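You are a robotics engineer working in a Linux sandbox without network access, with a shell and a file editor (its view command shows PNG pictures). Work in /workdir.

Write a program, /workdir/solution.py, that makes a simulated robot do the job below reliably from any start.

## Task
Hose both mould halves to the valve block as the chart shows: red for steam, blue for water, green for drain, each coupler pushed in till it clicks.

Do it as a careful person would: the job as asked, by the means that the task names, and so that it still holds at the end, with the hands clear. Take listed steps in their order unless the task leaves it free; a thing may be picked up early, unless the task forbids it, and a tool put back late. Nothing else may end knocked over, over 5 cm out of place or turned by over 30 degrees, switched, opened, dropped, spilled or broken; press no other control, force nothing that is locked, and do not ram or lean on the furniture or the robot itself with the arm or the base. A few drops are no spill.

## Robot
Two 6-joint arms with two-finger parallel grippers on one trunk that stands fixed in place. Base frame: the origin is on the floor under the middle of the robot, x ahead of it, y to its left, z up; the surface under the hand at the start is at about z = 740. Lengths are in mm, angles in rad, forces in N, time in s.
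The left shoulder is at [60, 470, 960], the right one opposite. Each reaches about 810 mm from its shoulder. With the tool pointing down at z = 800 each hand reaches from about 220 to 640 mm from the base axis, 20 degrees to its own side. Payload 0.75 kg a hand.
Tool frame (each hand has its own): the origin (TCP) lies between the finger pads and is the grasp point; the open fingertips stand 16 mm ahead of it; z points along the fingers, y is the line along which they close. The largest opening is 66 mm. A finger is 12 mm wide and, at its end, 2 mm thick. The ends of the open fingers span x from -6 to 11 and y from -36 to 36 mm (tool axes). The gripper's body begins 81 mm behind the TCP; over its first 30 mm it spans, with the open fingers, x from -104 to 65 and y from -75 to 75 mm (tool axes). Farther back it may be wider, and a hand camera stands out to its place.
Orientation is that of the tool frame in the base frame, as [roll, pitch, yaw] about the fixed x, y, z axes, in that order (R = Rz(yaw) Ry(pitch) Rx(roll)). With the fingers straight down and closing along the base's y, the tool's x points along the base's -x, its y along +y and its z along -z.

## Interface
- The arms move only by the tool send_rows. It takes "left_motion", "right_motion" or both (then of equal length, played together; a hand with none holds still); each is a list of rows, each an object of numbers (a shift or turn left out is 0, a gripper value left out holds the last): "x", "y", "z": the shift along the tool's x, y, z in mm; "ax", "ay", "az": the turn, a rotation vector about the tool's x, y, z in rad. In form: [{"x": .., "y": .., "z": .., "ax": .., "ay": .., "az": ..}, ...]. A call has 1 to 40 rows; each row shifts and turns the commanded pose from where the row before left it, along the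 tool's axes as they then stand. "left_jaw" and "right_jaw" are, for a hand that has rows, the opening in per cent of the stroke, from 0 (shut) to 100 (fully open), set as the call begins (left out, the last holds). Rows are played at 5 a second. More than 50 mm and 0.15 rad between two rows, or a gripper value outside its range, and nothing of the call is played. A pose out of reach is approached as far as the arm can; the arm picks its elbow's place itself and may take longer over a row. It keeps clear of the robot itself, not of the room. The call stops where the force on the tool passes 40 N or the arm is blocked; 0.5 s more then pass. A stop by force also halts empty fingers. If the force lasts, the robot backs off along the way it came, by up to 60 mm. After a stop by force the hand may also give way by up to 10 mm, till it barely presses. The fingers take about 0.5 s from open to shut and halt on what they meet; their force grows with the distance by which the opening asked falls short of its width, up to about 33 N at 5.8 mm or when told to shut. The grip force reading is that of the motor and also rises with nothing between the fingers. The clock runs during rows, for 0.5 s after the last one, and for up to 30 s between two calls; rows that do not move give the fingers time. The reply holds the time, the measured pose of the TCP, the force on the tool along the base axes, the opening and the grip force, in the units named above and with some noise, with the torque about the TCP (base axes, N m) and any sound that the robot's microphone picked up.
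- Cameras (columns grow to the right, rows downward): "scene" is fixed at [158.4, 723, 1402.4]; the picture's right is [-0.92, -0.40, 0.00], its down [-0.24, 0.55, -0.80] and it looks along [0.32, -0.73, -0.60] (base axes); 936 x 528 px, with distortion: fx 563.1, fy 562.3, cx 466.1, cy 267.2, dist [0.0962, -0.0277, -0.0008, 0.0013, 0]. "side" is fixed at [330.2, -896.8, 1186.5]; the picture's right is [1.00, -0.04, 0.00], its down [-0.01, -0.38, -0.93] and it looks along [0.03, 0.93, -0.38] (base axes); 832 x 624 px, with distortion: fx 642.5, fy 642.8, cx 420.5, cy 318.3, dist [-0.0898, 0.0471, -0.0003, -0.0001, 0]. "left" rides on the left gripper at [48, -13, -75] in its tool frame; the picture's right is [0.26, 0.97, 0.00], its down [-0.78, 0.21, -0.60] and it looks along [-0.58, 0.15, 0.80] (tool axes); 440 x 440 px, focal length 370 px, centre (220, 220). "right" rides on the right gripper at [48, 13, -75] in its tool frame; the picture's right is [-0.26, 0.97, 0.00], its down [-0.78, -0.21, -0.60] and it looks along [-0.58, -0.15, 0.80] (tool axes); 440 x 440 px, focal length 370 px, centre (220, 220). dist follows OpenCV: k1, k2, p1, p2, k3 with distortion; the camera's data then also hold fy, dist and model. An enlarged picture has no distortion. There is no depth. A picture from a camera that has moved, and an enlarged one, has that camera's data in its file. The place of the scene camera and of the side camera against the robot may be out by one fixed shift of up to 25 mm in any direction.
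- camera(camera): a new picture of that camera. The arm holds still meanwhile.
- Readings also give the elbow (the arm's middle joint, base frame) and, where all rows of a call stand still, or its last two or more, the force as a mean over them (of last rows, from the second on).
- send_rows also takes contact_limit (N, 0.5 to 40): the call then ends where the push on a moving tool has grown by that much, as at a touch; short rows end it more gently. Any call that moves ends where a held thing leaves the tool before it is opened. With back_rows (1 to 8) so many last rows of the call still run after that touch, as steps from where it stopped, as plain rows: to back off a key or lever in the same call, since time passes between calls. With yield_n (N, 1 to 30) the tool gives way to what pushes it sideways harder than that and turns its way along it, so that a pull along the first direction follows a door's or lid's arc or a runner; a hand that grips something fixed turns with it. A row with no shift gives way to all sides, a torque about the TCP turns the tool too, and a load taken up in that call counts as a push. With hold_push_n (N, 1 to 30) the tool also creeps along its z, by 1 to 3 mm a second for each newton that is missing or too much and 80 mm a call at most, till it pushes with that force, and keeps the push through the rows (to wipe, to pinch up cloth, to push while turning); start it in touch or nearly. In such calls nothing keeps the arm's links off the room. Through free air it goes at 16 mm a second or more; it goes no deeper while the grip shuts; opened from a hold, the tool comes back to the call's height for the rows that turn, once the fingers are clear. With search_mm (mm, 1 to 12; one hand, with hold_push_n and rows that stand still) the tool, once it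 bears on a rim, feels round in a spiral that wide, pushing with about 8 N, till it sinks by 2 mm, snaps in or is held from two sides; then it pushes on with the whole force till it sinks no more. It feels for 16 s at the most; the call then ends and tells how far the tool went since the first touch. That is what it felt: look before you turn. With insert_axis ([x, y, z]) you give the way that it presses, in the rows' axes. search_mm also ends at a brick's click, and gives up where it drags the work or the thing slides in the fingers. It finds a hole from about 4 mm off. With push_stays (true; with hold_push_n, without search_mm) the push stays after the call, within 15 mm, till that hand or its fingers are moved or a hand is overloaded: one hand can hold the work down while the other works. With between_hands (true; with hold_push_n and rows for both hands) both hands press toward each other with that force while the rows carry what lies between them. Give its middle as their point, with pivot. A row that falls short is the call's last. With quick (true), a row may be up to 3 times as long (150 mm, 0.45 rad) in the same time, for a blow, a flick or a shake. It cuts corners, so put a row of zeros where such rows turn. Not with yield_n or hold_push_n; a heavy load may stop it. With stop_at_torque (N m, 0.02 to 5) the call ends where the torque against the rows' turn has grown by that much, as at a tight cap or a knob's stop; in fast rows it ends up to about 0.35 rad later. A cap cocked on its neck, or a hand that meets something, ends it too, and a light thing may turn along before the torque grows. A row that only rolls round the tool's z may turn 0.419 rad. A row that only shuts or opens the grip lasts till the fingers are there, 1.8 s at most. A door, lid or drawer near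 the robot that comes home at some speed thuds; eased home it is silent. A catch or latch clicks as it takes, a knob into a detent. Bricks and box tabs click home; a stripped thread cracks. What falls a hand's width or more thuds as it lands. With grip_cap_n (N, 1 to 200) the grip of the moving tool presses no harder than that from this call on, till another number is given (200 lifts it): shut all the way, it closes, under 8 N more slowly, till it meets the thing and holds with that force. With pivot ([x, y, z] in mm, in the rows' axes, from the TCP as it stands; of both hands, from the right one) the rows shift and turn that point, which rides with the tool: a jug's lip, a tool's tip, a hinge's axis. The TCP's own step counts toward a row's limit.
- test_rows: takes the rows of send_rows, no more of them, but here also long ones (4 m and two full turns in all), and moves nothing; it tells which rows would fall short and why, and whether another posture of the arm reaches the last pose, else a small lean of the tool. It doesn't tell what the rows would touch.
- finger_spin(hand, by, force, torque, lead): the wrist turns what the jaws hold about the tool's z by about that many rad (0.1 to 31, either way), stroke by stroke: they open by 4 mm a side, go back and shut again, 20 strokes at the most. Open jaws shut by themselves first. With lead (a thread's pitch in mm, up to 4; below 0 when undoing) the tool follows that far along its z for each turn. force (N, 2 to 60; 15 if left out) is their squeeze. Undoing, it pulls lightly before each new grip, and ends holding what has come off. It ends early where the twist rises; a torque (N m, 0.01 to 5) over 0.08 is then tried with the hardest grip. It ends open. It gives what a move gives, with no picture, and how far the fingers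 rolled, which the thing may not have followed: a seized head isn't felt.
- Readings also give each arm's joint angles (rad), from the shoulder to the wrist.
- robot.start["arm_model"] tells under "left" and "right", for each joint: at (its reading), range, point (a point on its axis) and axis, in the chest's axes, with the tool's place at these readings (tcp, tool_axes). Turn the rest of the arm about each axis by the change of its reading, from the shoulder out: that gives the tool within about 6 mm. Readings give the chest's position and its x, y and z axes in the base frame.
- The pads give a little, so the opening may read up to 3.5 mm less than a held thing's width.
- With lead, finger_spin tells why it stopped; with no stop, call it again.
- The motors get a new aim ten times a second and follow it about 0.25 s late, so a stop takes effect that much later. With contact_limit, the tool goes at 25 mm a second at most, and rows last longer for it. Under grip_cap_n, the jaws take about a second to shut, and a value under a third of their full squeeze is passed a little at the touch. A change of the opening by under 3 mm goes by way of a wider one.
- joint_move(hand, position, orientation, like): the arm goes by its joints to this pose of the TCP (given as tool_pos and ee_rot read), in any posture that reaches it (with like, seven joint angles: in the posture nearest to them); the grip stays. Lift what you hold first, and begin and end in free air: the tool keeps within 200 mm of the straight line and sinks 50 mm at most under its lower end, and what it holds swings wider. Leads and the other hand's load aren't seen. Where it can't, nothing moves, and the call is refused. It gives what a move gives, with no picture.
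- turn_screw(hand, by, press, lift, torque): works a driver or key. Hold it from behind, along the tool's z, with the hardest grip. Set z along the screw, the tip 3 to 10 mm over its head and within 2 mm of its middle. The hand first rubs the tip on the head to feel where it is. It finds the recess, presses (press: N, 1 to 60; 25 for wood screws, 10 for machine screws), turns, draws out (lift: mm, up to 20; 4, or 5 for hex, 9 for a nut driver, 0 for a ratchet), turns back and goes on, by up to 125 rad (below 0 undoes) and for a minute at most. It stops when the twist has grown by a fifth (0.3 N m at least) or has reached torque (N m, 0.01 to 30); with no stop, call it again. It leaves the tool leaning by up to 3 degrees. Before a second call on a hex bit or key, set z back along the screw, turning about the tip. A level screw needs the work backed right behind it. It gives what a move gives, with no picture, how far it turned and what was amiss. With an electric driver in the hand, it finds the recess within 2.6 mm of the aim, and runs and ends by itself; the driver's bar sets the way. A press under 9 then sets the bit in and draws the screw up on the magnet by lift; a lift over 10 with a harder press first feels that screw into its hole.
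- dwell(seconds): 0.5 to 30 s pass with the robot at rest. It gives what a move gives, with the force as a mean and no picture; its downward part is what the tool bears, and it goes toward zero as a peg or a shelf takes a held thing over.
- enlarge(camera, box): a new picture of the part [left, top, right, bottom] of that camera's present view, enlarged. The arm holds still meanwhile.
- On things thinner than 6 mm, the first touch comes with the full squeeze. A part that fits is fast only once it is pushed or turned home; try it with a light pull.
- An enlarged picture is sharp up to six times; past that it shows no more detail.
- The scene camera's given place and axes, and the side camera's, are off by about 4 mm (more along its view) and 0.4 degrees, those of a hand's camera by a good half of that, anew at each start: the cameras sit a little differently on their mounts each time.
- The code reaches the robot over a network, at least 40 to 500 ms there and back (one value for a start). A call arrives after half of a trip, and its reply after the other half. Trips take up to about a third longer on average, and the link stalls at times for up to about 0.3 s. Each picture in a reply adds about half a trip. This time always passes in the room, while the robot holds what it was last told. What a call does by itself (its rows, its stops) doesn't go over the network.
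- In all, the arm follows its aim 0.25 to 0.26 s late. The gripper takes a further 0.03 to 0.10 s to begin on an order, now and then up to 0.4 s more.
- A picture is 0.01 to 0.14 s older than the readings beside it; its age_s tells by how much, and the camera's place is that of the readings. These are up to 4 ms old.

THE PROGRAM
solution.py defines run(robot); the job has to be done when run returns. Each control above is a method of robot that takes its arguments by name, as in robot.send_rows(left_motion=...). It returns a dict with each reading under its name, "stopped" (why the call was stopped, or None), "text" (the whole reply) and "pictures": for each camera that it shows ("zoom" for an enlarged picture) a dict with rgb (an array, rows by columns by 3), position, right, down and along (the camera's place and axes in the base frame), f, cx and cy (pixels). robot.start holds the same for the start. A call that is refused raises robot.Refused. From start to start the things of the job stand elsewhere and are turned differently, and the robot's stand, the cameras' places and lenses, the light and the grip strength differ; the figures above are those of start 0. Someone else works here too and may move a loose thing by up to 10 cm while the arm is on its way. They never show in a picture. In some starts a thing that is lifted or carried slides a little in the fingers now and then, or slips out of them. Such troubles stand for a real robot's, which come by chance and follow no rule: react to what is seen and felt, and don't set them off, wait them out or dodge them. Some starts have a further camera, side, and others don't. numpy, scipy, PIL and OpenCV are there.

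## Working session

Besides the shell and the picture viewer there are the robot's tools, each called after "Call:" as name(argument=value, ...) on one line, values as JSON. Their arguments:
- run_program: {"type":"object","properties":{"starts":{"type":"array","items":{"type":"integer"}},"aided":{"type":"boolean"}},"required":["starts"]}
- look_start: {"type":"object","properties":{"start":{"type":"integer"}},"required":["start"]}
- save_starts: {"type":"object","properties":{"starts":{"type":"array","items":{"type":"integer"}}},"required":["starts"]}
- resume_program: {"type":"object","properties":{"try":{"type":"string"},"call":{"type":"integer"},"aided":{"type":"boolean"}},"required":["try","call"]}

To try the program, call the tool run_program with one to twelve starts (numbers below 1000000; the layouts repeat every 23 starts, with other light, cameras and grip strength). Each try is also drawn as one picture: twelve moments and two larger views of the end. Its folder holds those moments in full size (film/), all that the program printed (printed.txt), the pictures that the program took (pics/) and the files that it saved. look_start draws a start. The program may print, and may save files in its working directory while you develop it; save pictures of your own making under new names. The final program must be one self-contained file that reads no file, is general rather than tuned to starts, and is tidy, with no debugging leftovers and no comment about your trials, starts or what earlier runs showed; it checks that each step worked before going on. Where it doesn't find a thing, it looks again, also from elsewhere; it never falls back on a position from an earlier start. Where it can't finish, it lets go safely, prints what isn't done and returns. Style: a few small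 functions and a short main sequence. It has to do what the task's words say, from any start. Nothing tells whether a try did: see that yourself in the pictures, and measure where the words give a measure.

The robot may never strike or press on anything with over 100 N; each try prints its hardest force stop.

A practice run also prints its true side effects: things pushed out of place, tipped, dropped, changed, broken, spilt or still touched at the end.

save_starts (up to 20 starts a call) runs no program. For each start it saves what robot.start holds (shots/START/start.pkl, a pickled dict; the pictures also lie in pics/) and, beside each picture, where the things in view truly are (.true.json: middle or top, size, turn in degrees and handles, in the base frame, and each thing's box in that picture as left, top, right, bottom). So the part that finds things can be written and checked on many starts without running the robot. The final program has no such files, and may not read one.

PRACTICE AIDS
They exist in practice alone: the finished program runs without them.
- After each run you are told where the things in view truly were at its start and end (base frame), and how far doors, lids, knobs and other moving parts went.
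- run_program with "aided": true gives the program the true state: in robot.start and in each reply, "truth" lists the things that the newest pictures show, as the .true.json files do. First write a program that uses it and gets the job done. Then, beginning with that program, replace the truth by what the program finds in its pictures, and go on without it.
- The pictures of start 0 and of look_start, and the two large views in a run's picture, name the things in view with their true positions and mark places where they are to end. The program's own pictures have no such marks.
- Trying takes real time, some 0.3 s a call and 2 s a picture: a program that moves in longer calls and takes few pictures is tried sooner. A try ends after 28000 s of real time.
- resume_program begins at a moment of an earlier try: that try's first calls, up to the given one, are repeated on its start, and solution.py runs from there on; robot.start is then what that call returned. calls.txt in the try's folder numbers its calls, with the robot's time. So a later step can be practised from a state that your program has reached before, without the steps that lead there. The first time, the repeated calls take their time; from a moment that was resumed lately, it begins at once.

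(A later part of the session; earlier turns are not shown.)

```bash
cd /workdir; cat src/c_skills.py
```

```text
# ---------------------------------------------------------------- looking

class Hose:
    """A hose, the ports it has still to go to (from left to right) and where its free couplers are expected."""

    def __init__(self, ports, spot):
        self.colour, self.ports, self.open = PORT_COLOUR[ports[0]], ports, list(ports)
        self.name = '%s hose %s' % (COLOUR_NAMES[self.colour], 'AB'[ports[0] // 6])
        self.spot, self.failures = spot, 0
        self.picks = int(5 in ports or 6 in ports)     # tries at a coupler before the hose is laid out
        self.layings = 0                               # how often in a row it was laid out
        self.untouched = True

    @property
    def loose(self):
        return len(self.open) == 2

    @property
    def anchor(self):
        """The port of a half plugged hose."""
        return sum(self.ports) - self.open[0]


def move_both(arms, poses):
    rows = [arm.rows_to(arm.joints_for(T), 48.) for arm, T in zip(arms, poses)]
    count = min(40, max(map(len, rows)) + 1)
    motions = {arm.side + '_motion': (own + STILL * count)[:count] for arm, own in zip(arms, rows)}
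    reply = arms[0].robot.send_rows(**motions)
    for arm in arms:
        arm.note(reply)
        if reply['stopped'] or 'out of reach' in reply['text']:
            arm.aim = arm.q


def park(arms):
    for arm in arms:
        if not arm.parked:
            arm.move(pose([300, 440 * arm.sign, 1000], hand_axes(direction(0))), jaw=66)
            arm.parked = True


def make_room(row, arm):
    park(other for other in row.arms if other is not arm)


def look_at(row, arm, point, orientations, distance):
    """A picture of the point, with the first orientation of the hand that is well within reach."""
    ahead = mapped(arm.mount, distance * unit(np.array([0, -.22, 1])))
    poses = (pose(point - axes @ ahead, axes) for axes in orientations)
    make_room(row, arm)
    arm.move(min(poses, key=lambda T: strain(row, arm, T, 10)), jaw=66, after=1)
    return arm.look()


def survey(row):
    """Pictures from above along the whole bench, then of the ports from near and askew."""
    arms, views = row.arms, []

    def look_from(*stations):
        move_both(arms, [pose(p, hand_axes(direction(yaw), pitch, roll)) for p, yaw, pitch, roll in stations])
        for arm in arms:
            views.append(arm.look())
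            row.add(views[-1])

    for x, pitch in ((320, 0), (370, .25), (260, 0)):
        for y in (100, 280, 460):
            look_from(([x, y, 1000], 0, pitch, 0), ([x, y - 520, 1000], 0, pitch, 0))
        row.layout = None
        seen = row.refit()
        log('first seen', len(seen))  #D
        if len(seen) >= 8:
            break
    else:
        raise Trouble('the ports are not to be seen')
    for ports, yaw, pitch, roll in (((1, 10), .55, .15, 0), ((4, 10), -.5, .3, 0), ((1, 7), 0, .4, .3)):
        stations = []
        for arm, port in zip(arms, ports):
            heading = row.layout[2] + yaw * arm.sign
            stations.append((row.places[port] - 135 * direction(heading) + 85 * UP, heading, pitch, -roll * arm.sign))
        look_from(*stations)
    seen = row.refit()
    log('survey', sorted(seen), row.layout, *[np.r_[np.degrees(a.errors[:6]), a.errors[6:9]] for a in arms])  #D
    for view in views:
        view.place()
    return views


def free_couplers(row, view, level=AXIS_Z):
    for port in row.plugged:
        view.blank(row.places[port] - 5 * row.axes[port], row.places[port] - 28 * row.axes[port], 12)
    return [part for part in find_couplers(view, level) if row.intrusion(part.at[None]) < 5]


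def laid_flat(view, part):
    """From afar the height is unsure, so the coupler is taken to lie on the table."""
    middle, tip = view.on_level(view.pixel(np.array([part.at, part.at + TIP * part.axis])), AXIS_Z)
    return part._replace(at=middle, axis=unit(tip - middle))


def find_hoses(row, views):
    """Of the two hoses of each colour, the left one goes to mould A."""
    parts = [laid_flat(view, part) for view in views for part in free_couplers(row, view) if part.quality > .4]
    hoses = []
    for ports in HOSE_ORDER:
        side = np.sign(PORT_ALONG[ports[0]])
        places = np.array([part.at for part in parts if part.colour == PORT_COLOUR[ports[0]]]).reshape(-1, 3)
        out = side * row.local(places)[:, 1]
        if len(out) and (np.ptp(out) > 150 or out.max() > 0):
            spot = places[out > out.max() - 100].mean(0)
        else:
            spot = row.place(-100, 280 * side)
        hoses.append(Hose(ports, spot))
        log('hose', ports, spot)  #D
    return hoses


def overview(row, point, yaw):
    """A picture with the point just clear of the fingertips, as nearly from above as the reach allows."""
    arm = row.arms[int(point[1] < 0)]
    axes = (hand_axes(direction(.6 * bearing(point - arm.shoulder) + yaw), pitch) for pitch in np.arange(0, .6, .1))
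    return look_at(row, arm, point, axes, 300)


# Where to look for a hose at first: shift ahead, shift to the left, turn of the hand.
NEARBY = ((0, 0, 0), (-30, 40, -.7), (-30, -40, .7), (-130, 0, 0))


def search_places(row, hose):
    for ahead, left, yaw in NEARBY:
        yield hose.spot + [ahead, left, 0], yaw
    places = [row.place(*place) for place in grid((-90, -230), range(-480, 481, 160))]
    for place in sorted(places, key=lambda place: norm(place - hose.spot)):
        if hose.loose or norm(place - row.places[hose.anchor]) < 480:
            yield place, CHANCE.uniform(-.3, .3)


def belongs(row, hoses, hose, part):
    """Whether a free coupler can be this hose's rather than that of the other hose of its colour."""
    rival = min((norm(other.spot - part.at) for other in hoses
                 if other is not hose and other.colour == hose.colour and other.open), default=np.inf)
    if part.colour != hose.colour:
        return False
    if hose.loose:
        return rival > min(120, norm(hose.spot - part.at))
    return rival > norm(hose.spot - part.at) and norm(row.places[hose.anchor] - part.at) < 490


def look_for(row, hoses, hose):
    """The hose's free couplers, each with the clutter round it."""
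    found = []
    for count, (point, yaw) in enumerate(search_places(row, hose)):
        view = overview(row, point, yaw)
        parts = [laid_flat(view, part) for part in free_couplers(row, view)]
        keep(view, 'over', parts)  #D
        found += [(part, clutter(view, part, grasp_pose(part, .35, 0), 18))
                  for part in parts if belongs(row, hoses, hose, part)]
        found.sort(key=lambda pair: -pair[0].quality)
        found = [(part, mess) for k, (part, mess) in enumerate(found)
                 if all(norm(part.at - better.at) > 17 for better, _ in found[:k])]
        if sum(part.quality > .4 for part, _ in found) >= len(hose.open) or found and count >= 2:
            return found[:len(hose.open)]
    raise Trouble('no free coupler is to be seen')


# ---------------------------------------------------------------- planning

GRIP_ALONG = 4.                      # where the fingers take a coupler
JAW = 26.
HAND_CORNERS = np.vstack([grid((-104, -20, 65), (-70, 0, 70), [-81]), grid((-12, 12), (-28, 28), [-30]),
                          grid((-6, 6), (-14, 14), [14])])

Job = namedtuple('Job', 'cost arm part port pitch rolls direct')


def grasp_pose(part, pitch, roll, along=GRIP_ALONG):
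    axes = hand_axes(part.axis, pitch, roll)
    T = pose(part.at + along * part.axis - 7 * axes[:, 2], axes)
    lowest = min((T @ [x, y, 16, 1])[2] for x in (-6, 6) for y in (-10, 10))
    return backed(T, max(0, TABLE + .5 - lowest) / -axes[2, 2])


def offer_pose(held, place, axis, roll, gap):
    """The hand's pose that has the coupler on this axis, its tip `gap` short of the place."""
    left = unit(np.array([0, 1., 0]) - held.axis[1] * held.axis)
    coupler_axes = np.array([held.axis, left, np.cross(held.axis, left)])
    axes = turn(roll * axis) @ np.column_stack([axis, *across(axis)]) @ coupler_axes
    return pose(place - gap * axis - axes @ (held.at + TIP * held.axis), axes)


def strain(row, arm, T, margin=0):
    """By how much a pose is out of reach or runs the hand into the work or the robot's own stand."""
    crowding = 260 - .9 * max(0, T[2, 3] - 830) - backed(T, 120)[0, 3]
    return max(0, arm.stretch(T) - REACH + margin) + max(0, crowding + margin) + row.intrusion(mapped(T, HAND_CORNERS))


def offer_roll(row, arm, held, port, slack=0):
    """The least roll with which the arm can push the coupler home, or None."""
    for roll in (0, .15, -.15, .3, -.3, .45, -.45, .55, -.55):
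        if strain(row, arm, offer_pose(held, row.places[port], row.axes[port], roll, -NIPPLE)) <= slack:
            return roll


def choose_ports(row, hose, found):
    """Coupler, port and cost. Left goes to left, and a hose is pulled rather than pushed along."""
    if len(found) == 2:
        left = across(unit(found[0][0].axis + found[1][0].axis + .1 * row.axes[0]))[0]
        found = sorted(found, key=lambda pair: -pair[0].at @ left)
        return [(part, port, 3 * mess + side * (part.at - row.places[port])[1] / 100)
                for (part, mess), port, side in zip(found, hose.open, (1, -1))]
    part = found[0][0]
    return [(part, min(hose.open, key=lambda port: norm(row.places[port] - part.at)), 0)]


def plan(row, choices):
    """The easiest way to take one of the couplers, if possible so that it can go straight to its port."""
    jobs = []
    for part, port, cost in choices:
        for arm in row.arms:
            for pitch in (.35, .45, .25, .55, .15, 0, -.2, -.4):
                strains = {roll: strain(row, arm, grasp_pose(part, pitch, roll)) for roll in (0, .15, -.15, .3, -.3)}
                least = min(strains.values())
                rolls = [roll for roll in strains if strains[roll] == least]
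                held = Part(part.colour, np.array([0, 0, 7.]), part.axis @ hand_axes(part.axis, pitch), 0)
                offer = offer_roll(row, arm, held, port) if pitch > 0 else None
                effort = (2 * abs(pitch - .35) + 2 * abs(rolls[0]) + least / 2 + (4 if offer is None else abs(offer))
                          + abs(row.places[port][1] - arm.shoulder[1]) / 1000)
                jobs.append(Job(cost + effort, arm, part, port, pitch, rolls, offer is not None and least < 10))
    job = min(jobs, key=lambda job: job.cost)
    log('PLAN', job.arm.side, job.port, job.part, job.pitch, job.rolls, job.direct, job.cost)  #D
    return job


# ---------------------------------------------------------------- picking

def in_hand(arm, part):
    T = arm.hand
    return part._replace(at=(part.at - T[:3, 3]) @ T[:3, :3], axis=part.axis @ T[:3, :3])


def in_room(arm, held):
    T = arm.hand
    return held._replace(at=mapped(T, held.at), axis=T[:3, :3] @ held.axis)


def look_closely(row, arm, part):
    view = arm.look()
    parts = [p for p in free_couplers(row, view, part.at[2]) if p.colour == part.colour and norm(p.at - part.at) < 45]
    seen = min(parts, key=lambda p: norm(p.at - part.at) - 30 * p.quality, default=None)
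    log('close', part, seen)  #D
    keep(view, 'close', [seen])  #D
    return view, seen


def hover(row, job):
    """Go above the coupler and look; plan anew while it lies otherwise than was thought."""
    for _ in range(3):
        T = grasp_pose(job.part, job.pitch, job.rolls[0])
        if strain(row, job.arm, T) > 20:
            raise Trouble('the coupler is out of reach')
        make_room(row, job.arm)
        T = backed(T, 70)
        job.arm.move(*[shifted(T, 50 * UP)][:int(norm((T - job.arm.hand)[:2, 3]) > 120)], T, jaw=66, after=1)
        view, seen = look_closely(row, job.arm, job.part)
        if seen is None:
            break
        if norm(seen.at - job.part.at) < 15 and seen.axis @ job.part.axis > .95:
            return job._replace(part=seen), view
        job = plan(row, [(seen, job.port, 0)])
    raise Trouble('the coupler is not where it was')


def way_in(view, job, whim):
    """Roll and place of the grip, and a spot nearby where shut fingers can go down between the other hoses."""
    part = job.part
    roll, along = min(grid(job.rolls, (GRIP_ALONG, -2, 8)), key=lambda option: (
        clutter(view, part, grasp_pose(part, job.pitch, *option), 18)
        + .3 * abs(option[0]) + .01 * abs(option[1] - GRIP_ALONG) + whim()))
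    T = backed(grasp_pose(part, job.pitch, roll, along), 22)
    entry = min(grid((0, -8, 8, -16, 16), np.arange(-32, 33, 4)) @ np.array([part.axis, across(part.axis)[0]]),
                key=lambda shift: clutter(view, part, shifted(T, shift), 8) + norm(shift) / 400 + whim() / 2)
    log('way in', roll, along, entry, clutter(view, part, grasp_pose(part, job.pitch, roll, along), 18), clutter(view, part, T, 8), clutter(view, part, shifted(T, entry), 8))  #D
    return roll, along, entry


def take(row, job, view, whim):
    """Part the other hoses with the fingertips and shut them on the coupler."""
    arm, part = job.arm, job.part
    roll, along, entry = way_in(view, job, whim)
    above = backed(grasp_pose(part, job.pitch, roll, along), 22)
    arm.move(backed(shifted(above, entry), 30), jaw=2, after=1)
    arm.move(backed(shifted(above, entry), 10))
    arm.move(shifted(above, entry))
    if entry.any():
        arm.move(above)
    arm.grip(JAW)
    seen = look_closely(row, arm, part)[1]
    if seen and norm(seen.at - part.at) > 20:
        raise Trouble('the coupler was pushed aside')
    part = seen if seen and seen.quality > .3 else part
    T = grasp_pose(part, job.pitch, roll, along)
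    arm.move(backed(T, 13))
    for jaw, by in ((JAW, 0), (21, 4), (JAW + 4, 8)):      # a finger that lands on another hose is worked off it
        arm.move(backed(T, -by), step=8, jaw=jaw, after=1, touching=True)
        short = (T - arm.hand)[:3, 3] @ T[:3, 2]
        if short < 2.5:
            break
    if short > 5:
        raise Trouble('something is in the way of the fingers')
    if by and short < 1:
        arm.move(T, touching=True)
    arm.grip(0)
    if not 14.5 < arm.width < 20.5:
        raise Trouble('the fingers closed on %.0f mm, which is no coupler' % arm.width)
    held = in_hand(arm, part)
    log('held', held)  #D
    arm.held = held._replace(at=held.at * [1, 0, 1], axis=unit(held.axis * [1, 0, 1]))


def draw_out(arm):
    """Draw the held coupler out from under other hoses and lift it."""
    clear = shifted(arm.hand, 6 * UP - 18 * in_room(arm, arm.held).axis)
    arm.move(clear, shifted(clear, 22 * UP), step=20, after=1)
    find_held(arm, arm.look())


def find_held(arm, view):
    """See how the coupler lies in the hand now, as it may slide or swing, and that no other hose is caught with it."""
    held = arm.held
    pivot = (PAD - held.at) @ held.axis
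    swing, slide, sink = grid(np.arange(-.6, .61, .1), np.arange(-12, 13, 2), (-3, 0, 3)).T
    axes = Rotation.from_rotvec(swing[:, None] * [0, 1, 0]).apply(held.axis)
    at = held.at + pivot * held.axis + (slide - pivot)[:, None] * axes + sink[:, None] * UP
    T = arm.hand
    guesses = in_room(arm, held), likeliest(view, held.colour, mapped(T, at), axes @ T[:3, :3].T)
    fits = (fit(view, coupler_outline, guess, 3, .15, .1, (3, 2, 1, .6)) for guess in guesses)
    part = max(fits, key=lambda p: p.quality)
    along, around = grid(np.arange(2, 19, 2), np.linspace(-.8, .8, 9)).T
    top = view.colours(view.pixel(surface(part.at, part.axis, view.eye, along, around, np.array([9.4]))[0]))
    covered = ~np.isin(top, (PLAIN, BRASS, held.colour))
    log('find held', in_hand(arm, part), 'was', held, 'covered', covered.mean(), guesses[1].quality)  #D
    keep(view, 'held', [part])  #D
    if covered.mean() > .15:
        raise Trouble('another hose is caught in the fingers')
    if part.quality < .25:
        raise Trouble('the coupler cannot be made out between the fingers')
    arm.held = in_hand(arm, part)
    along = (PAD - arm.held.at) @ arm.held.axis
    log('   grip', along, (arm.held.at + along * arm.held.axis)[2])  #D
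    if not -11 < along < 13 or (arm.held.at + along * arm.held.axis)[2] > 15:
        raise Trouble('the coupler has slid in the fingers')


def carry(row, arm, goal):
    """Over the other hoses and clear of the face."""
    high = [shifted(T, (TABLE + 110 - T[2, 3]) * UP + min(0, -70 - row.local(T[:3, 3])[0]) * row.axes[0])
            for T in (arm.hand, goal)]
    if arm.move(*high, goal, step=35) > 25:
        raise Trouble('the hose is caught')


def put_down(row, arm, hose, left, farthest):
    """Lay the coupler down facing the ports, on the way to this place along the row."""
    here = in_room(arm, arm.held).at * [1, 1, 0] + AXIS_Z * UP
    way = row.place(-100, left) - here
    for length in np.linspace(min(farthest, norm(way)), 0, 12):
        hose.spot = here + length * unit(way)
        T = offer_pose(arm.held, hose.spot + 12 * UP, row.axes[0], 0, -TIP)
        if strain(row, arm, T) == 0:
            break
    log('PUT DOWN', hose.spot)  #D
    if farthest > 60:
        carry(row, arm, T)
    else:
        arm.move(shifted(T, 20 * UP), T, step=20, touching=True)


def let_go(arm, jaw=30):
    """Open and rise; if something holds the hand back, try again to one side."""
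    arm.held = None
    for aside in ([0, 0, 0], [-40, 0, 0], [0, 40, 0], [0, -80, 0]):
        T = backed(shifted(arm.hand, aside), 35)
        try:
            return arm.move(T, shifted(T, max(20, TABLE + 150 - T[2, 3]) * UP), jaw=jaw, before=2)
        except Trouble:
            jaw = 66


# ---------------------------------------------------------------- laying a hose out

LEANS = sorted(grid(np.linspace(-.5, .5, 7), np.linspace(-.5, .5, 7), [0]), key=norm)

Grip = namedtuple('Grip', 'cost arm pose length')      # length of the hose from the fingers to its coupler
NO_GRIP = Grip(np.inf, None, None, 0)


def hose_grips(row, view, part, wanted):
    """The places where the hose behind this coupler might be taken."""
    path = trace(view, part)
    keep(view, 'hose', [part], path)  #D
    covered = ~np.isin(view.colours(view.pixel(path)), (part.colour, PLAIN, UNSEEN))
    along, aside = grid(np.arange(-8, 9, 2), np.arange(-18, 19, 2)).T
    for k in range(3, len(path) - 2):
        axis = unit(path[k - 2] - path[k + 2])
        seen = view.colours(view.pixel(path[k] + np.outer(along, axis) + np.outer(aside, across(axis)[0])))
        mess = (seen != part.colour)[abs(aside) < 3].mean() + (seen != PLAIN)[abs(aside) > 7].mean()
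        crossed = covered[max(0, k - 6):k + 7].any()
        cost = abs(k * PACE - wanted) / 100 + 5 * mess + 1.5 * crossed + 3 * row.cramped(path[k])
        for way, pitch, roll in grid((1, -1)[:1 + (wanted > 160)], (0, .25, -.25, .5, -.5), (0, .25, -.25)):
            T = backed(grasp_pose(Part(part.colour, path[k], way * axis, 0), pitch, roll, 0), 1)
            twist = abs(view.arm.twist(T))
            effort = .5 * abs(pitch) + 1.5 * abs(roll) + .05 * twist + 3 * max(0, twist - 2.8)
            yield Grip(cost + effort + strain(row, view.arm, T, 3) / 5, view.arm, T, k * PACE)


def choose_hose_grip(row, hose, parts):
    """A loose hose is taken at its bend, a half plugged one behind its free coupler."""
    wanted = HOSE_LENGTH / 2 if hose.loose else 50 + CHANCE.uniform(0, min(100, 20 * hose.failures))
    axis = unit(sum(part.axis for part in parts) + .01 * row.axes[0])
    point, goal = hose.spot - .65 * wanted * axis, row.place(-120, laying_place(row, hose))
    arm = min(row.arms, key=lambda arm: max(norm(point - arm.shoulder), norm(goal - arm.shoulder)))
    forward = axis * np.sign(axis @ (point - arm.shoulder))
    view = look_at(row, arm, point, (hand_axes(forward, pitch) for pitch in np.arange(-.4, .6, .1)), 340)
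    grips = [grip for part in parts for grip in hose_grips(row, view, part, wanted)]
    _g = min(grips, key=lambda grip: grip.cost, default=Grip(np.inf, arm, np.eye(4), 0)); log('HOSE GRIP', arm.side, _g.cost, _g.pose[:3, 3], _g.pose[:3, 2], float(_g.length))  #D
    return min(grips, key=lambda grip: grip.cost + CHANCE.uniform(0, .05 * hose.failures), default=NO_GRIP)


def laying_place(row, hose):
    """Where along the row to lay a hose: beyond the plugged ones, as far as its own plugged end allows."""
    left = row.outside(hose.ports[0])
    return left if hose.loose else np.clip(left, PORT_ALONG[hose.anchor] - 215, PORT_ALONG[hose.anchor] + 215)


def take_hose(arm, hose, T):
    arm.move(backed(T, 70), backed(T, 45), jaw=JAW)
    arm.move(backed(T, 25))
    arm.move(T, step=10, touching=True)
    arm.grip(0)
    view = arm.look()
    seen = view.colours(view.pixel(mapped(arm.hand, grid((10, 14, 18), (-2, 0, 2), (8, 11)))))
    log('hose colour', (seen == hose.colour).mean(), np.isin(seen, list(COLOUR_NAMES)).mean())  #D
    keep(view, 'gripped', [], mapped(arm.hand, grid((10, 18), (-2, 2), (8, 11))))  #D
    if not 2.5 < arm.width < 12 or (seen == hose.colour).sum() < np.isin(seen, list(COLOUR_NAMES)).sum() / 2:
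        raise Trouble('the fingers did not close on the hose')


def swing(row, hose, grip, point, axes):
    """Take the held hose to a point, as far as a plugged end allows and leaning as the reach asks."""
    if not hose.loose:
        anchor = row.places[hose.anchor] - (TIP + TAIL - NIPPLE) * row.axes[hose.anchor]
        point = anchor + unit(point - anchor) * min(norm(point - anchor), .85 * (HOSE_LENGTH - grip.length))
    point, arm = np.maximum(point, [215, -np.inf, 0]), grip.arm
    poses = (pose(point, turn(lean) @ axes) for lean in LEANS)
    short = arm.move(min(poses, key=lambda T: strain(row, arm, T, 8)), step=25)
    if arm.width < 2:
        raise Trouble('the hose slipped out of the fingers')
    if arm.force[2] < -16 or norm(arm.force) > 23 or short > 20:
        raise Trouble('the hose is caught')


def lay_out(row, hose, grip):
    """Lift the hose clear of the others and lay it down where it is free; returns whether it then lies ready."""
    arm, start, left = grip.arm, grip.pose, laying_place(row, hose)
    near = min(grip.length, HOSE_LENGTH - grip.length)
    hang = HOSE_LENGTH - near if hose.loose else near
    yaw = bearing(-start[:3, 0])
    askew = np.clip(wrapped(yaw - bearing(hose.spot - start[:3, 3])), -2.2, 2.2) if hose.loose else 0
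    upright, facing = hand_axes(direction(yaw)), hand_axes(direction(row.layout[2] + askew))
    foot, top, reach = start[:3, 3] - (0 if hose.loose else 25) * row.axes[0], hang + 90, TAIL + .9 * near
    try:
        take_hose(arm, hose, start)
        hose.spot = (hose.spot + foot) / 2 * [1, 1, 0] + AXIS_Z * UP
        for height in np.linspace(20, top, 4):
            swing(row, hose, grip, foot + height * UP, upright)
        snap(arm)  #D
        hose.spot = row.place(-85, left)
        swing(row, hose, grip, row.place(-120, left) + top * UP, facing)
        for angle in (1.2, .8, .4, 0):
            below = row.place(-85 - reach * np.cos(angle), left)
            swing(row, hose, grip, below + (22 + reach * np.sin(angle)) * UP, facing)
        snap(arm)  #D
    except Trouble:
        if arm.width > 2 and arm.hand[2, 3] > TABLE + 80:
            arm.move(shifted(arm.hand, (TABLE + 80 - arm.hand[2, 3]) * UP), step=25, touching=True)
        raise
    finally:
        let_go(arm)
    return hang < HOSE_LENGTH / 2 + 50


# ---------------------------------------------------------------- seating

def tip_offset(arm, place, axis):
    """The held coupler's tip against a port: depth, to the left, upward."""
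    part = in_room(arm, arm.held)
    offset = np.array([axis, *across(axis)]) @ (part.at + TIP * part.axis - place)
    log('   tip', offset, 'angle', np.degrees(np.array(across(axis)) @ part.axis))  #D
    return offset


def sight_port(view, colour, place, axis):
    disc = fit(view, disc_outline, Part(colour, place, axis, 0), .05, .002, .002, (4, 2, 1))
    log('port', disc.at - place, disc.quality)  #D
    return disc.at if disc.quality > .25 and norm(disc.at - place) < 5 else place


def press(arm, poses, force, point):
    """Go through these poses while the soft joints wind up to give the force at the point."""
    def windup(force):
        return arm.jacobian(arm.q).T @ np.r_[force, np.cross(point - poses[0][:3, 3], force)] / 1000 / STIFFNESS

    ahead = arm.sag + arm.way * arm.drag * np.sign(force[0]) + windup(force)
    sideways = windup(np.cross(UP, unit(force)))
    relief = (np.clip(ahead[0], -.122, .122) - ahead[0]) / sideways[0]    # the first joint must not wind up too far
    ahead += relief * sideways
    log('PUSH', force[0], relief)  #D
    text = arm.send([row for T in poses for row in arm.rows_to(arm.joints_for(T) + ahead, 30.)])[0]
    if norm(force) > 24 and norm(arm.force) < 12:
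        log('GAVE UP')  #D
        arm.drop_aim()
    return text


def relax(arm):
    return arm.send(arm.rows_to(arm.q, 45.))[0]


def shove(arm, place, axis, roll, force):
    """Push the held coupler into its port, with a slight twist to and fro where the force is moderate."""
    twists = .1 * np.sign(place[1] - arm.shoulder[1]) * np.array([0, 1, 1, 0] if 20 < force < 40 else [0])
    depth = max(tip_offset(arm, place, axis)[0], 8)
    poses = [offer_pose(arm.held, place, axis, roll + twist, -depth) for twist in twists]
    return press(arm, poses, force * axis, place)


def push_home(arm, place, axis, roll):
    """Push harder and harder till the latch clicks; without a click, a light pull decides."""
    heard = ''
    for force in (15, 22, 27, 32, 38, 44, 50):
        heard += shove(arm, place, axis, roll, force)
        depth = tip_offset(arm, place, axis)[0]
        if 'snap' in heard or depth < 4 or depth > 20 or -axis @ arm.force > 35:
            break
    if 'snap' in heard:
        shove(arm, place, axis, roll, 22)
    heard += relax(arm)
    if 'snap' in heard or depth < 4:
        return 'snap' in heard
    press(arm, [arm.hand], -10 * axis, place)
    relax(arm)
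    find_held(arm, arm.look())
    return tip_offset(arm, place, axis)[0] > 13


def seat(row, arm, port):
    """Line the held coupler up with its port by sight and push it in."""
    place, axis = row.places[port], row.axes[port]

    def roll():
        best = offer_roll(row, arm, arm.held, port, 4)
        if best is None:
            raise Trouble('the port is out of reach with this grip')
        return best

    carry(row, arm, offer_pose(arm.held, place, axis, roll(), 42))
    for nudge in ((0, 0), (0, 0), (0, 1.5), (1.5, -.8), (-1.5, -.8)):
        for gap in (30, 20):
            arm.move(offer_pose(arm.held, place, axis, roll(), gap), after=int(gap == 20))
        view = arm.look()
        find_held(arm, view)
        aim, lean = sight_port(view, arm.held.colour, place, axis) + nudge @ np.array(across(axis)), roll()
        for gap in (13, 7, 3, 2, 1):
            arm.move(offer_pose(arm.held, aim, axis, lean, gap))
            if norm(tip_offset(arm, aim, axis)[1:]) < .6 and gap <= 3:
                break
        arm.move(offer_pose(arm.held, aim, axis, lean, -5), step=4, touching=True)
        if push_home(arm, aim, axis, lean):
            return
        log('NO CLICK')  #D
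        arm.move(offer_pose(arm.held, aim, axis, lean, 12), step=8)
    raise Trouble('the coupler does not click in')


Seat = namedtuple('Seat', 'part out')                  # a plugged coupler and how far it is from home
LOOSE_SEAT = 2.5


def bare(view, place):
    """Whether the hole of the port at this place is to be seen."""
    return any(norm(np.cross(unit(disc.at - view.eye), place - view.eye)) < 10 for disc in find_discs(view))


def standing_out(row, view, port):
    colour, place, axis = PORT_COLOUR[port], row.places[port], row.axes[port]
    home = place - (TIP - NIPPLE) * axis
    along, aside = grid(np.arange(-4, 15), np.arange(-3, 4)).T
    at = home - np.outer(along, axis) + np.outer(aside, across(axis)[0])
    guess = likeliest(view, colour, at, np.tile(axis, (len(at), 1)))
    part = fit(view, coupler_outline, guess, .05, .01, .01, (3, 2, 1))
    out = (sight_port(view, colour, place, axis) - part.at) @ axis - (TIP - NIPPLE)
    log('CHECK', port, out, (home - part.at) @ axis, guess.quality, part)  #D
    return Seat(part, out if part.quality > .3 else 0)


def push_again(row, port, part):
    """Take hold of a coupler that stands out of its port and push it the rest of the way."""
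    job = plan(row, [(part, port, 0)])
    arm, T = job.arm, grasp_pose(part, job.pitch, job.rolls[0], 0)
    make_room(row, arm)
    try:
        arm.move(shifted(backed(T, 70), 50 * UP), backed(T, 70), backed(T, 45), jaw=JAW + 4)
        arm.move(backed(T, 25))
        arm.move(T, step=8, touching=True)
        arm.grip(0)
        if 14.5 < arm.width < 20.5:
            arm.held = in_hand(arm, part)
            for force in (22, 27):
                shove(arm, row.places[port], row.axes[port], job.rolls[0], force)
            relax(arm)
    finally:
        let_go(arm)
```

```bash
cd /workdir; cat src/d_main.py src/debug.py; cat build.sh; cat w/ev.py
```

```text
# ---------------------------------------------------------------- the job

def connect_end(row, hose, job, parts, whim):
    """Take a free coupler to its port, or to a place from where that can be done."""
    other = row.local(max((part.at for part in parts), key=lambda at: norm(at - job.part.at)))[1]
    job, view = hover(row, job)
    arm, left = job.arm, PORT_ALONG[job.port]
    try:
        take(row, job, view, whim)
        draw_out(arm)
        if job.direct:
            seat(row, arm, job.port)
            row.plugged.add(job.port)
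            hose.open.remove(job.port)
            hose.spot, hose.failures, hose.picks = row.place(-120, np.clip(other, left - 320, left + 320)), 0, 2
            log('DONE', job.port)  #D
        else:
            put_down(row, arm, hose, left + 45 * np.sign(left), 500)
            hose.failures, hose.picks = hose.failures + 1, 2
    except Trouble:
        import sys; log('TROUBLE', sys.exc_info()[1])  #D
        hose.spot = (hose.spot + arm.hand[:3, 3]) / 2 * [1, 1, 0] + AXIS_Z * UP
        if arm.held:
            put_down(row, arm, hose, row.outside(job.port), 40)
        raise
    finally:
        let_go(arm)


def advance(row, hoses, hose):
    """The next step with this hose: lay it out if it lies badly, else connect an end."""
    def whim():
        return CHANCE.uniform(0, .06 * hose.failures)

    untouched, hose.untouched = hose.untouched, False
    found = look_for(row, hoses, hose)
    parts = [part for part, _ in found]
    hose.spot = np.mean([part.at for part in parts], 0)
    job = plan(row, [(part, port, cost + 10 * whim()) for part, port, cost in choose_ports(row, hose, found)])
    ready = hose.picks > 0 and not row.cramped(job.part.at + GRIP_ALONG * job.part.axis)
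    log('STATE', hose.picks, job.direct, [mess for _, mess in found], row.local(job.part.at), ready, hose.layings)  #D
    if not ready and hose.layings < 2:
        grip = choose_hose_grip(row, hose, parts)
        if grip.cost > 1.2 and untouched:      # another hose lies over it and goes first
            hoses.sort(key=lambda other: other is hose)
            log('POSTPONED')  #D
            return
        if grip.cost < 3:
            hose.layings, hose.picks = hose.layings + 1, 0
            hose.picks = int(lay_out(row, hose, grip))
            return
    hose.layings, hose.picks = 0, hose.picks - 1
    connect_end(row, hose, job, parts, whim)


def inspect(row, hoses):
    """Look at the plugged ports again, note how far each coupler stands out and reopen the bare ones."""
    row.seats = {}
    for group in np.arange(12).reshape(4, 3).tolist():
        point = row.places[group[1]] - 20 * row.axes[group[1]]
        arm = row.arms[int(point[1] < 0)]
        heading = direction(.5 * bearing(point - arm.shoulder))
        view = look_at(row, arm, point, (hand_axes(heading, pitch) for pitch in (.1, .3, .5)), 220)
        for port in sorted(row.plugged.intersection(group)):
            if not bare(view, row.places[port]):
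                row.seats[port] = standing_out(row, view, port)
                continue
            log('BARE', port)  #D
            hose = next(hose for hose in hoses if port in hose.ports)
            row.plugged.remove(port)
            hose.open, hose.spot, hose.picks = sorted(hose.open + [port]), row.place(-60, PORT_ALONG[port]), 1
        keep(view, 'check', [row.seats[port].part for port in group if port in row.seats])  #D
    for arm in row.arms:
        arm.popped = False


def make_sure(row, hoses):
    """Push home the couplers that stand out, and look again."""
    inspect(row, hoses)
    for tolerance in (1.5, LOOSE_SEAT):
        proud = [port for port, seat in row.seats.items() if seat.out > tolerance]
        for port in proud:
            log('AGAIN', port)  #D
            with suppress(Trouble):
                push_again(row, port, row.seats[port].part)
        if proud:
            inspect(row, hoses)


def connect_all(row):
    hoses = find_hoses(row, survey(row))
    for _ in range(70):
        hose = None
        try:
            if len(row.plugged) == 12 or any(arm.popped for arm in row.arms):
                make_sure(row, hoses)
            waiting = [hose for hose in hoses if hose.open and hose.failures < 12]
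            if not waiting:
                return
            hose = min(waiting, key=lambda hose: hose.failures // 6)
            advance(row, hoses, hose)
        except (Trouble, ValueError) as trouble:
            log('FAILED', hose and hose.open, trouble)  #D
            if hose:
                hose.failures += 1
                print('%s: %s.' % (hose.name, trouble))


def report(row):
    for port in range(12):
        if port not in row.plugged:
            print('Not done: %s is not connected.' % port_name(port))
        elif port in row.seats and row.seats[port].out > LOOSE_SEAT:
            print('Not done: %s is not fully home.' % port_name(port))


def run(robot):
    row = Row([Arm(robot, 'left'), Arm(robot, 'right')])
    try:
        connect_all(row)
    except (Trouble, robot.Refused) as trouble:
        print('Stopped early: %s.' % trouble)
    for arm in row.arms:
        with suppress(Trouble, robot.Refused):
            park([arm])
    report(row)
import numpy as np, cv2, time, json
np.set_printoptions(precision=2, suppress=True, linewidth=250)
_log = open('log.txt', 'w'); _moves = open('moves.jsonl', 'w'); _n = [0]
def _s(x):
    if isinstance(x, tuple) and hasattr(x, 'quality'): return '<%s %s %s q%.2f>' % (' RBG'[x.colour], np.round(x.at, 1), np.round(x.axis, 2).tolist(), x.quality)
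    if isinstance(x, list): return '[' + ', '.join(map(_s, x)) + ']'
    if isinstance(x, float): return '%.2f' % x
    return str(x)
def log(*a): print(*map(_s, a), file=_log, flush=True)
def log_reply(arm, r):
    known = ('t:', 'left_', 'right_', 'chest', 'left joints', 'right joints', 'stops so')
    arm.last = r
    log(arm.side[0], 't', r['t'], 'at', arm.hand[:3, 3].round(1), 'lag', ((arm.aim - arm.q) * 1e3).round().astype(int), 'F', np.array(r[arm.side + '_force']), 'w', arm.width, *[l for l in r['text'].split('\n') if not l.startswith(known)])
def log_move(arm, T, start, goal, way):
    d = difference(arm.hand, T)
    log('   off', d[:3].round(1), np.degrees(d[3:]).round(1))
    print(json.dumps(dict(side=arm.side, t=arm.last['t'], held=bool(arm.held), stopped=bool(arm.last['stopped']), **{k: np.round(v, 5).tolist() for k, v in dict(start=start, goal=goal, q=arm.q, aim=arm.aim, way0=way, way=arm.way, drag=arm.drag, sag=arm.sag, off=d).items()})), file=_moves, flush=True)
def keep(view, tag, parts=(), path=()):
    im = np.ascontiguousarray(view.rgb[:, :, ::-1])
    for p in parts:
        if p is None: continue
        a0, a1 = view.pixel(np.array([p.at, p.at + 35.5 * p.axis])).astype(int).tolist()
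        cv2.line(im, a0, a1, (255, 255, 255), 1); cv2.circle(im, a0, 3, (255, 255, 255), -1)
    for q in path: cv2.circle(im, view.pixel(q).round().astype(int).tolist(), 1, (255, 255, 255), -1)
    _n[0] += 1; cv2.imwrite('k%03d_%s.jpg' % (_n[0], tag), im); log('PIC', _n[0], tag)
def snap(arm):
    _n[0] += 1; cv2.imwrite('k%03d_scene.jpg' % _n[0], np.ascontiguousarray(arm.robot.camera(camera='scene')['pictures']['scene']['rgb'][:, :, ::-1])); log('PIC', _n[0], 'scene')
#!/bin/bash
cd /workdir
if [ "$1" = final ]; then cat src/a_core.py src/b_bench.py src/c_skills.py src/d_main.py | grep -v '#D$' > solution.py
else cat src/debug.py src/a_core.py src/b_bench.py src/c_skills.py src/d_main.py > solution.py; fi
python3 -m py_compile solution.py && wc -l solution.py
# condensed events: python3 w/ev.py runs/015_start0
import sys,re
for d in sys.argv[1:]:
    out=[];pic=0;line=''
    for l in open(d+'/log.txt'):
        l=l.rstrip()
        if l.startswith('PIC'):
            pic=int(l.split()[1])
        elif l.startswith('PLAN'):
            m=re.match(r'PLAN (\w)\w+ (\d+) .*> (\S+) \[(\S+?)[,\]].* (True|False)',l); line+=' %s%s@%d%s'%(m[1],m[2],pic,'' if m[5]=='True' else '(relay)')
        elif l.startswith('HOSE GRIP'): line+='L'+l.split()[-1][:-3]
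        elif l.startswith('RESYNC'): line+='R'
        elif l.startswith('GAVE'): line+='G'
        elif l.startswith('POSTP'): line+='(later);'
        elif l.startswith('AGAIN'): line+=' AGAIN'+l.split()[1]
        elif l.startswith('BARE'): line+=' BARE'+l.split()[1]
        elif l.startswith('way in') and not re.search(r'\[-?0\. +-?0\. +-?0\.\]',l): line+='~'
        elif l.startswith('PUSH'): line+='p' if '-10' not in l[:9] else '<'
        elif 'snap' in l: line+='!'
        elif l.startswith('NO CLICK'): line+='N'
        elif l.startswith('PUT'): line+='_'
        elif l.startswith('DONE'): line+=' ok;'
        elif l.startswith('FAILED'): line+=' X(%s);'%re.sub(r'^FAILED \[.*?\] ','',l).replace('the ','').replace('coupler ','')[:14]
        if 'passed its limit' in l and l[1]==' ': line+='F'
        if 'heard: pop' in l: line+='POP'
        if 'out of reach,' in l: line+='O'
        if 'blocked' in l: line+='B'
    print(d[5:],line)
```

```bash
cd /workdir; python3 w/ev.py runs/021_*; for d in runs/021_*; do echo $d $(grep CHECK $d/log.txt | tail -12 | awk '{printf "%s:%s ", $2,$3}') $(grep -E '^[lr] t ' $d/log.txt | tail -1 | awk '{print $3}'); done
```

```text
021_start139  r6@1pp!p ok; r9@6ppp!p ok; r10@13L203 r7@19pp!p ok; r10@25pp!p ok; r11@31L196 r8@37pp!p ok; r11@43pp!p ok; l5@48pp!p ok; l2@53pp!p ok; l1@58L196 l4@64pp!p ok; l1@69pp!p ok; l0@74L196 l3@80pp!p ok; l0@85pp!p ok;
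021_start142  r6@1(relay)_ l6@5~_ X(has slid in fi); l6@9~pp!p ok; r9@14pp!p ok; r10@19L196 r7@25pp!p ok; r10@31pp!p ok; r11@37L196 r8@43pp!p ok; r11@49pp!p ok; l5@54pp!p ok; l2@59ppp!p ok; l1@64L196 l4@70pp!p ok; l1@75ppp!p ok; l3@80L196 l3@86pp!p ok; l0@91pppp!p ok;
021_start143  r6@1pp!p ok; r9@8pp!p ok; r7@13L231 r7@19~pp!p ok; r10@26pp!p ok; r11@32L224 r8@38pp!p ok; r11@43ppp!p ok; l5@48pp!p ok; l2@53pp!p ok; l1@58L217 l4@64~pp!p ok; l1@69pp!p ok; l0@75L196 l3@81pp!p ok; l0@86ppp!p ok;
021_start145  r6@1(relay)_ l6@6~ X(something is i); l6@9pp!p ok; r9@14pp!p ok; r10@21L217 X(fingers did no); r10@27L217 r7@34~pp!p ok; r10@39~pp!p ok; l8@44L161(later); l5@47pp!p ok; l2@52FR X(a move was sto); l2@55pppp!p ok; l4@62L196 X(fingers did no); l4@67L196 X(hose is caught); l4@72 X(fingers closed); l1@75L210 l4@81~OR_ X(a move was sto); l4@84L203 l4@90~pp!p ok; l1@95FR X(a move was sto); l1@98FR X(a move was sto); l1@101L84 l1@106~FR X(a move was sto); l1@109L84 l1@114~FR X(a move was sto); l1@117L70 l1@122~FR X(a move was sto); l1@125L112 l1@135~ppp!p ok; l0@142L238 l3@148~pp!p ok; l0@154~_BR X(a move was sto); l0@158~pFRNpNpNpNPOPpppppp!FRGRp ok; BARE4 AGAIN0 l0@170pp l4@175L63 X(fingers did no); l4@178L63 X(fingers did no); l4@181 X(is not where i); l4@183L98 X(fingers did no); l4@186L63 X(fingers did no); l4@189 X(is not where i); l8@193L21 r8@198L196 r8@204pp!p ok; r11@210pp!p ok; l4@215L70 X(fingers did no); l4@218L63 X(fingers did no); l4@221 X(is not where i); l4@223L63 X(fingers did no); l4@226L126 X(fingers did no); l4@229 l4@230 l4@231~ X(was pushed asi);
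021_start149  r6@1(relay)_ l6@6pp!p ok; r9@11pp!p ok; l7@17L196 r7@23ppp!p ok; r10@29pp!p ok; r11@34L196 r8@40pp!p ok; r11@46pp!p ok; l5@51pp!p ok; l2@56pp!p ok; l1@61L196 l4@67pp!p ok; l1@72ppp!p ok; l0@77L196 l3@83pp!p ok; l0@88ppp!p ok;
021_start151  r6@1pp!p ok; r9@6pp!p ok; r10@11L189 r7@17~pp!p ok; r10@23pp!p ok; r11@30L196 r8@36pp!p ok; r11@42pp!p ok; l5@47pp!p ok; l2@53pp!p ok; l1@58L189 l4@65pp!p ok; l1@72pp!p ok; l0@77L203 l3@83pp!p ok; l0@88ppp!p ok;
021_start154  r6@1pp!p ok; r9@8pp!p ok; r10@14L196 r7@20pp!p ok; r10@26pp!p ok; r11@32L196 r8@38pNpNpp!p ok; r11@46pp!p ok; l5@51L196 l5@57pp!p ok; l2@63 l2@64pp!p ok; l1@70L189 l4@76pp!p ok; l1@81ppp!p ok; l3@88L196 l3@94pp!p ok; l0@100ppp!p ok;
021_start155  r6@1ppp!p ok; r9@7pp!p ok; r7@12L196 r7@18pp!p ok; r10@24pp!p ok; r11@29L196 r8@35pp!p ok; r11@41pp!p ok; l5@46pp!p ok; l2@51pp!p ok; l1@56L189 l4@62pp!p ok; l1@69pp!p ok; l0@74L196 l3@80pp!p ok; l0@85pp!p ok;
021_start157  r6@1(relay)_ l6@6~pp!p ok; r9@11ppp!p ok; l7@16L196 r7@22pp!p ok; r10@28pp!p ok; r11@33L168 r8@39pp!p ok; r11@45pp!p ok; l5@50pp!p ok; l2@55pp!p ok; l1@60L196FR X(fingers did no); l1@64L203 l4@70~pp!p ok; l1@75ppp!p ok; l3@81L196 l3@87pp!p ok; l0@93L77 X(fingers did no); l0@96L70 X(fingers did no); l0@99 X(is not where i); l0@101L112 X(fingers did no); l0@104L112 X(fingers did no); l0@107 X(is not where i); l0@109L119 X(fingers did no); l0@112L119 X(fingers did no); l0@115 l0@116~ppppppp!p ok;
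021_start158  r6@1pp!p ok; r9@7pp!p ok; r10@14L196 r7@20pp!p ok; r10@26pp!p ok; r11@31L203 r8@37pp!p ok; r11@44L70 X(fingers did no); r11@47L196 X(fingers did no); r11@50~FR X(a move was sto); r11@53L77 X(fingers did no); r11@56L196 X(fingers did no); r11@59~FR X(a move was sto); l5@62pp!p ok; l2@67ppp!p ok; l1@72L196 l4@78 l4@79pp!p ok; l1@85ppp!p ok; l3@92L189 l3@97pp!p ok; l0@102ppp!p ok; r11@107L63 X(hose is caught); r11@110L161 X(hose is caught); r11@113~ X(something is i); r11@116L105 X(fingers did no); r11@119L21 X(fingers did no); r11@122~pp!p ok;
021_start159  r6@1(relay)_ l6@6pp!p ok; r9@11pp!p ok; r10@17L196 r7@23pp!p ok; r10@29pp!p ok; r11@34L203 r8@40~pp!p ok; r11@46pp!p ok; l5@51pp!p ok; l2@56pp!p ok; l1@61L210 l4@67~pp!p ok; l1@72pppp!p ok; l3@78L203 l3@86pp!p ok; l0@92L0 l0@94FR X(a move was sto); l0@97L77 X(hose is caught); l0@100L84POP BARE3 l0@113~ppp!p ok; l3@119L49FR X(a move was sto); l3@122L91 X(fingers did no); l3@125 l3@126FR X(a move was sto); l3@129L91POP BARE0 l3@138~pp!p ok; l0@150L0 l0@152pppppp<_ X(has slid in fi); l0@158 l0@159~ppp!p ok;
021_start160  r6@1pp!p ok; r9@8 r9@9pp!p ok; r10@14L196 r7@20pp!p ok; r10@25ppp!p ok; r11@30L203 r8@36pp!p ok; r11@48L56 X(fingers did no); r11@51L77R X(a move was sto); r11@54~FR X(a move was sto); r11@57L189 X(hose is caught); r11@60L112 X(hose is caught); r11@63~ppppFRGRpFRGRpFRGRpFRGR<Npppp<NpFRNFR_ X(a move was sto); l5@73pp!p ok; l2@80pp!p ok; l1@85L147 l4@92~pp!p ok; l1@97pp!p ok; l0@102L210 l3@108pp!p ok; l0@120L21 X(fingers did no); l0@123L98 X(fingers did no); l0@128~ X(something is i); l0@133L126FR X(a move was sto); l0@138 X(is not where i); l0@140L189 X(fingers did no); r11@143L98POP X(hose is caught); BARE9 AGAIN3 l3@149pp AGAIN4 l4@149pp AGAIN8 r8@149pp r9@154L35 r9@159pp!p ok; r11@164L238 X(hose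 is caught); r11@167pp!p ok; l0@172L133 l0@177 X(is not where i); l0@179L112 X(hose is caught); l0@182L140 X(hose is caught); l0@185 l0@186~pp!p ok; AGAIN3 l3@194pp AGAIN10 r10@194pp
runs/021_start139 0:0.01 1:0.67 2:0.22 3:0.10 4:0.17 5:0.30 6:-0.02 7:0.17 8:0.04 9:0.29 10:0.52 11:0.12 585.80
runs/021_start142 0:0.36 1:0.88 2:0.44 3:0.41 4:0.36 5:0.39 6:0.14 7:0.39 8:0.38 9:0.31 10:0.35 11:0.42 754.30
runs/021_start143 0:0.06 1:0.66 2:0.32 3:0.25 4:0.38 5:0.38 6:0.49 7:0.10 8:0.45 9:0.88 10:0.85 11:0.52 519.50
runs/021_start145 7:1.44 9:0.68 10:0.41 0:0.11 1:0.98 2:1.30 3:0.74 5:1.21 6:0.47 7:1.27 9:0.71 10:0.20 1318.10
runs/021_start149 0:0.33 1:0.49 2:0.58 3:0.41 4:0.48 5:0.64 6:0.31 7:0.83 8:0.56 9:0.70 10:0.23 11:0.14 565.20
runs/021_start151 0:0.30 1:0.97 2:0.83 3:0.18 4:0.26 5:0.51 6:0.60 7:0.58 8:0.22 9:0.48 10:0.29 11:0.48 768.70
runs/021_start154 0:0.01 1:0.47 2:0.21 3:-0.13 4:0.31 5:0.02 6:0.16 7:-0.20 8:-0.14 9:0.59 10:0.91 11:0.49 607.50
runs/021_start155 0:0.04 1:0.48 2:0.40 3:0.02 4:0.28 5:0.31 6:0.50 7:0.82 8:0.34 9:0.69 10:0.38 11:0.24 522.90
runs/021_start157 0:0.35 1:0.48 2:0.92 3:0.96 4:1.34 5:0.85 6:0.04 7:0.37 8:0.20 9:0.27 10:0.21 11:0.10 859.90
runs/021_start158 0:0.22 1:0.15 2:0.39 3:0.14 4:-0.02 5:0.45 6:-0.37 7:0.03 8:1.04 9:1.11 10:0.67 11:0.34 735.50
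runs/021_start159 0:0.12 1:0.27 2:0.55 3:0.38 4:0.71 5:0.53 6:0.55 7:0.59 8:0.44 9:0.92 10:0.60 11:0.55 997.60
runs/021_start160 0:0.20 1:0.42 2:0.55 3:0.40 4:0.73 5:1.06 6:0.34 7:1.36 8:0.74 9:0.04 10:0.62 11:0.34 1412.40
```

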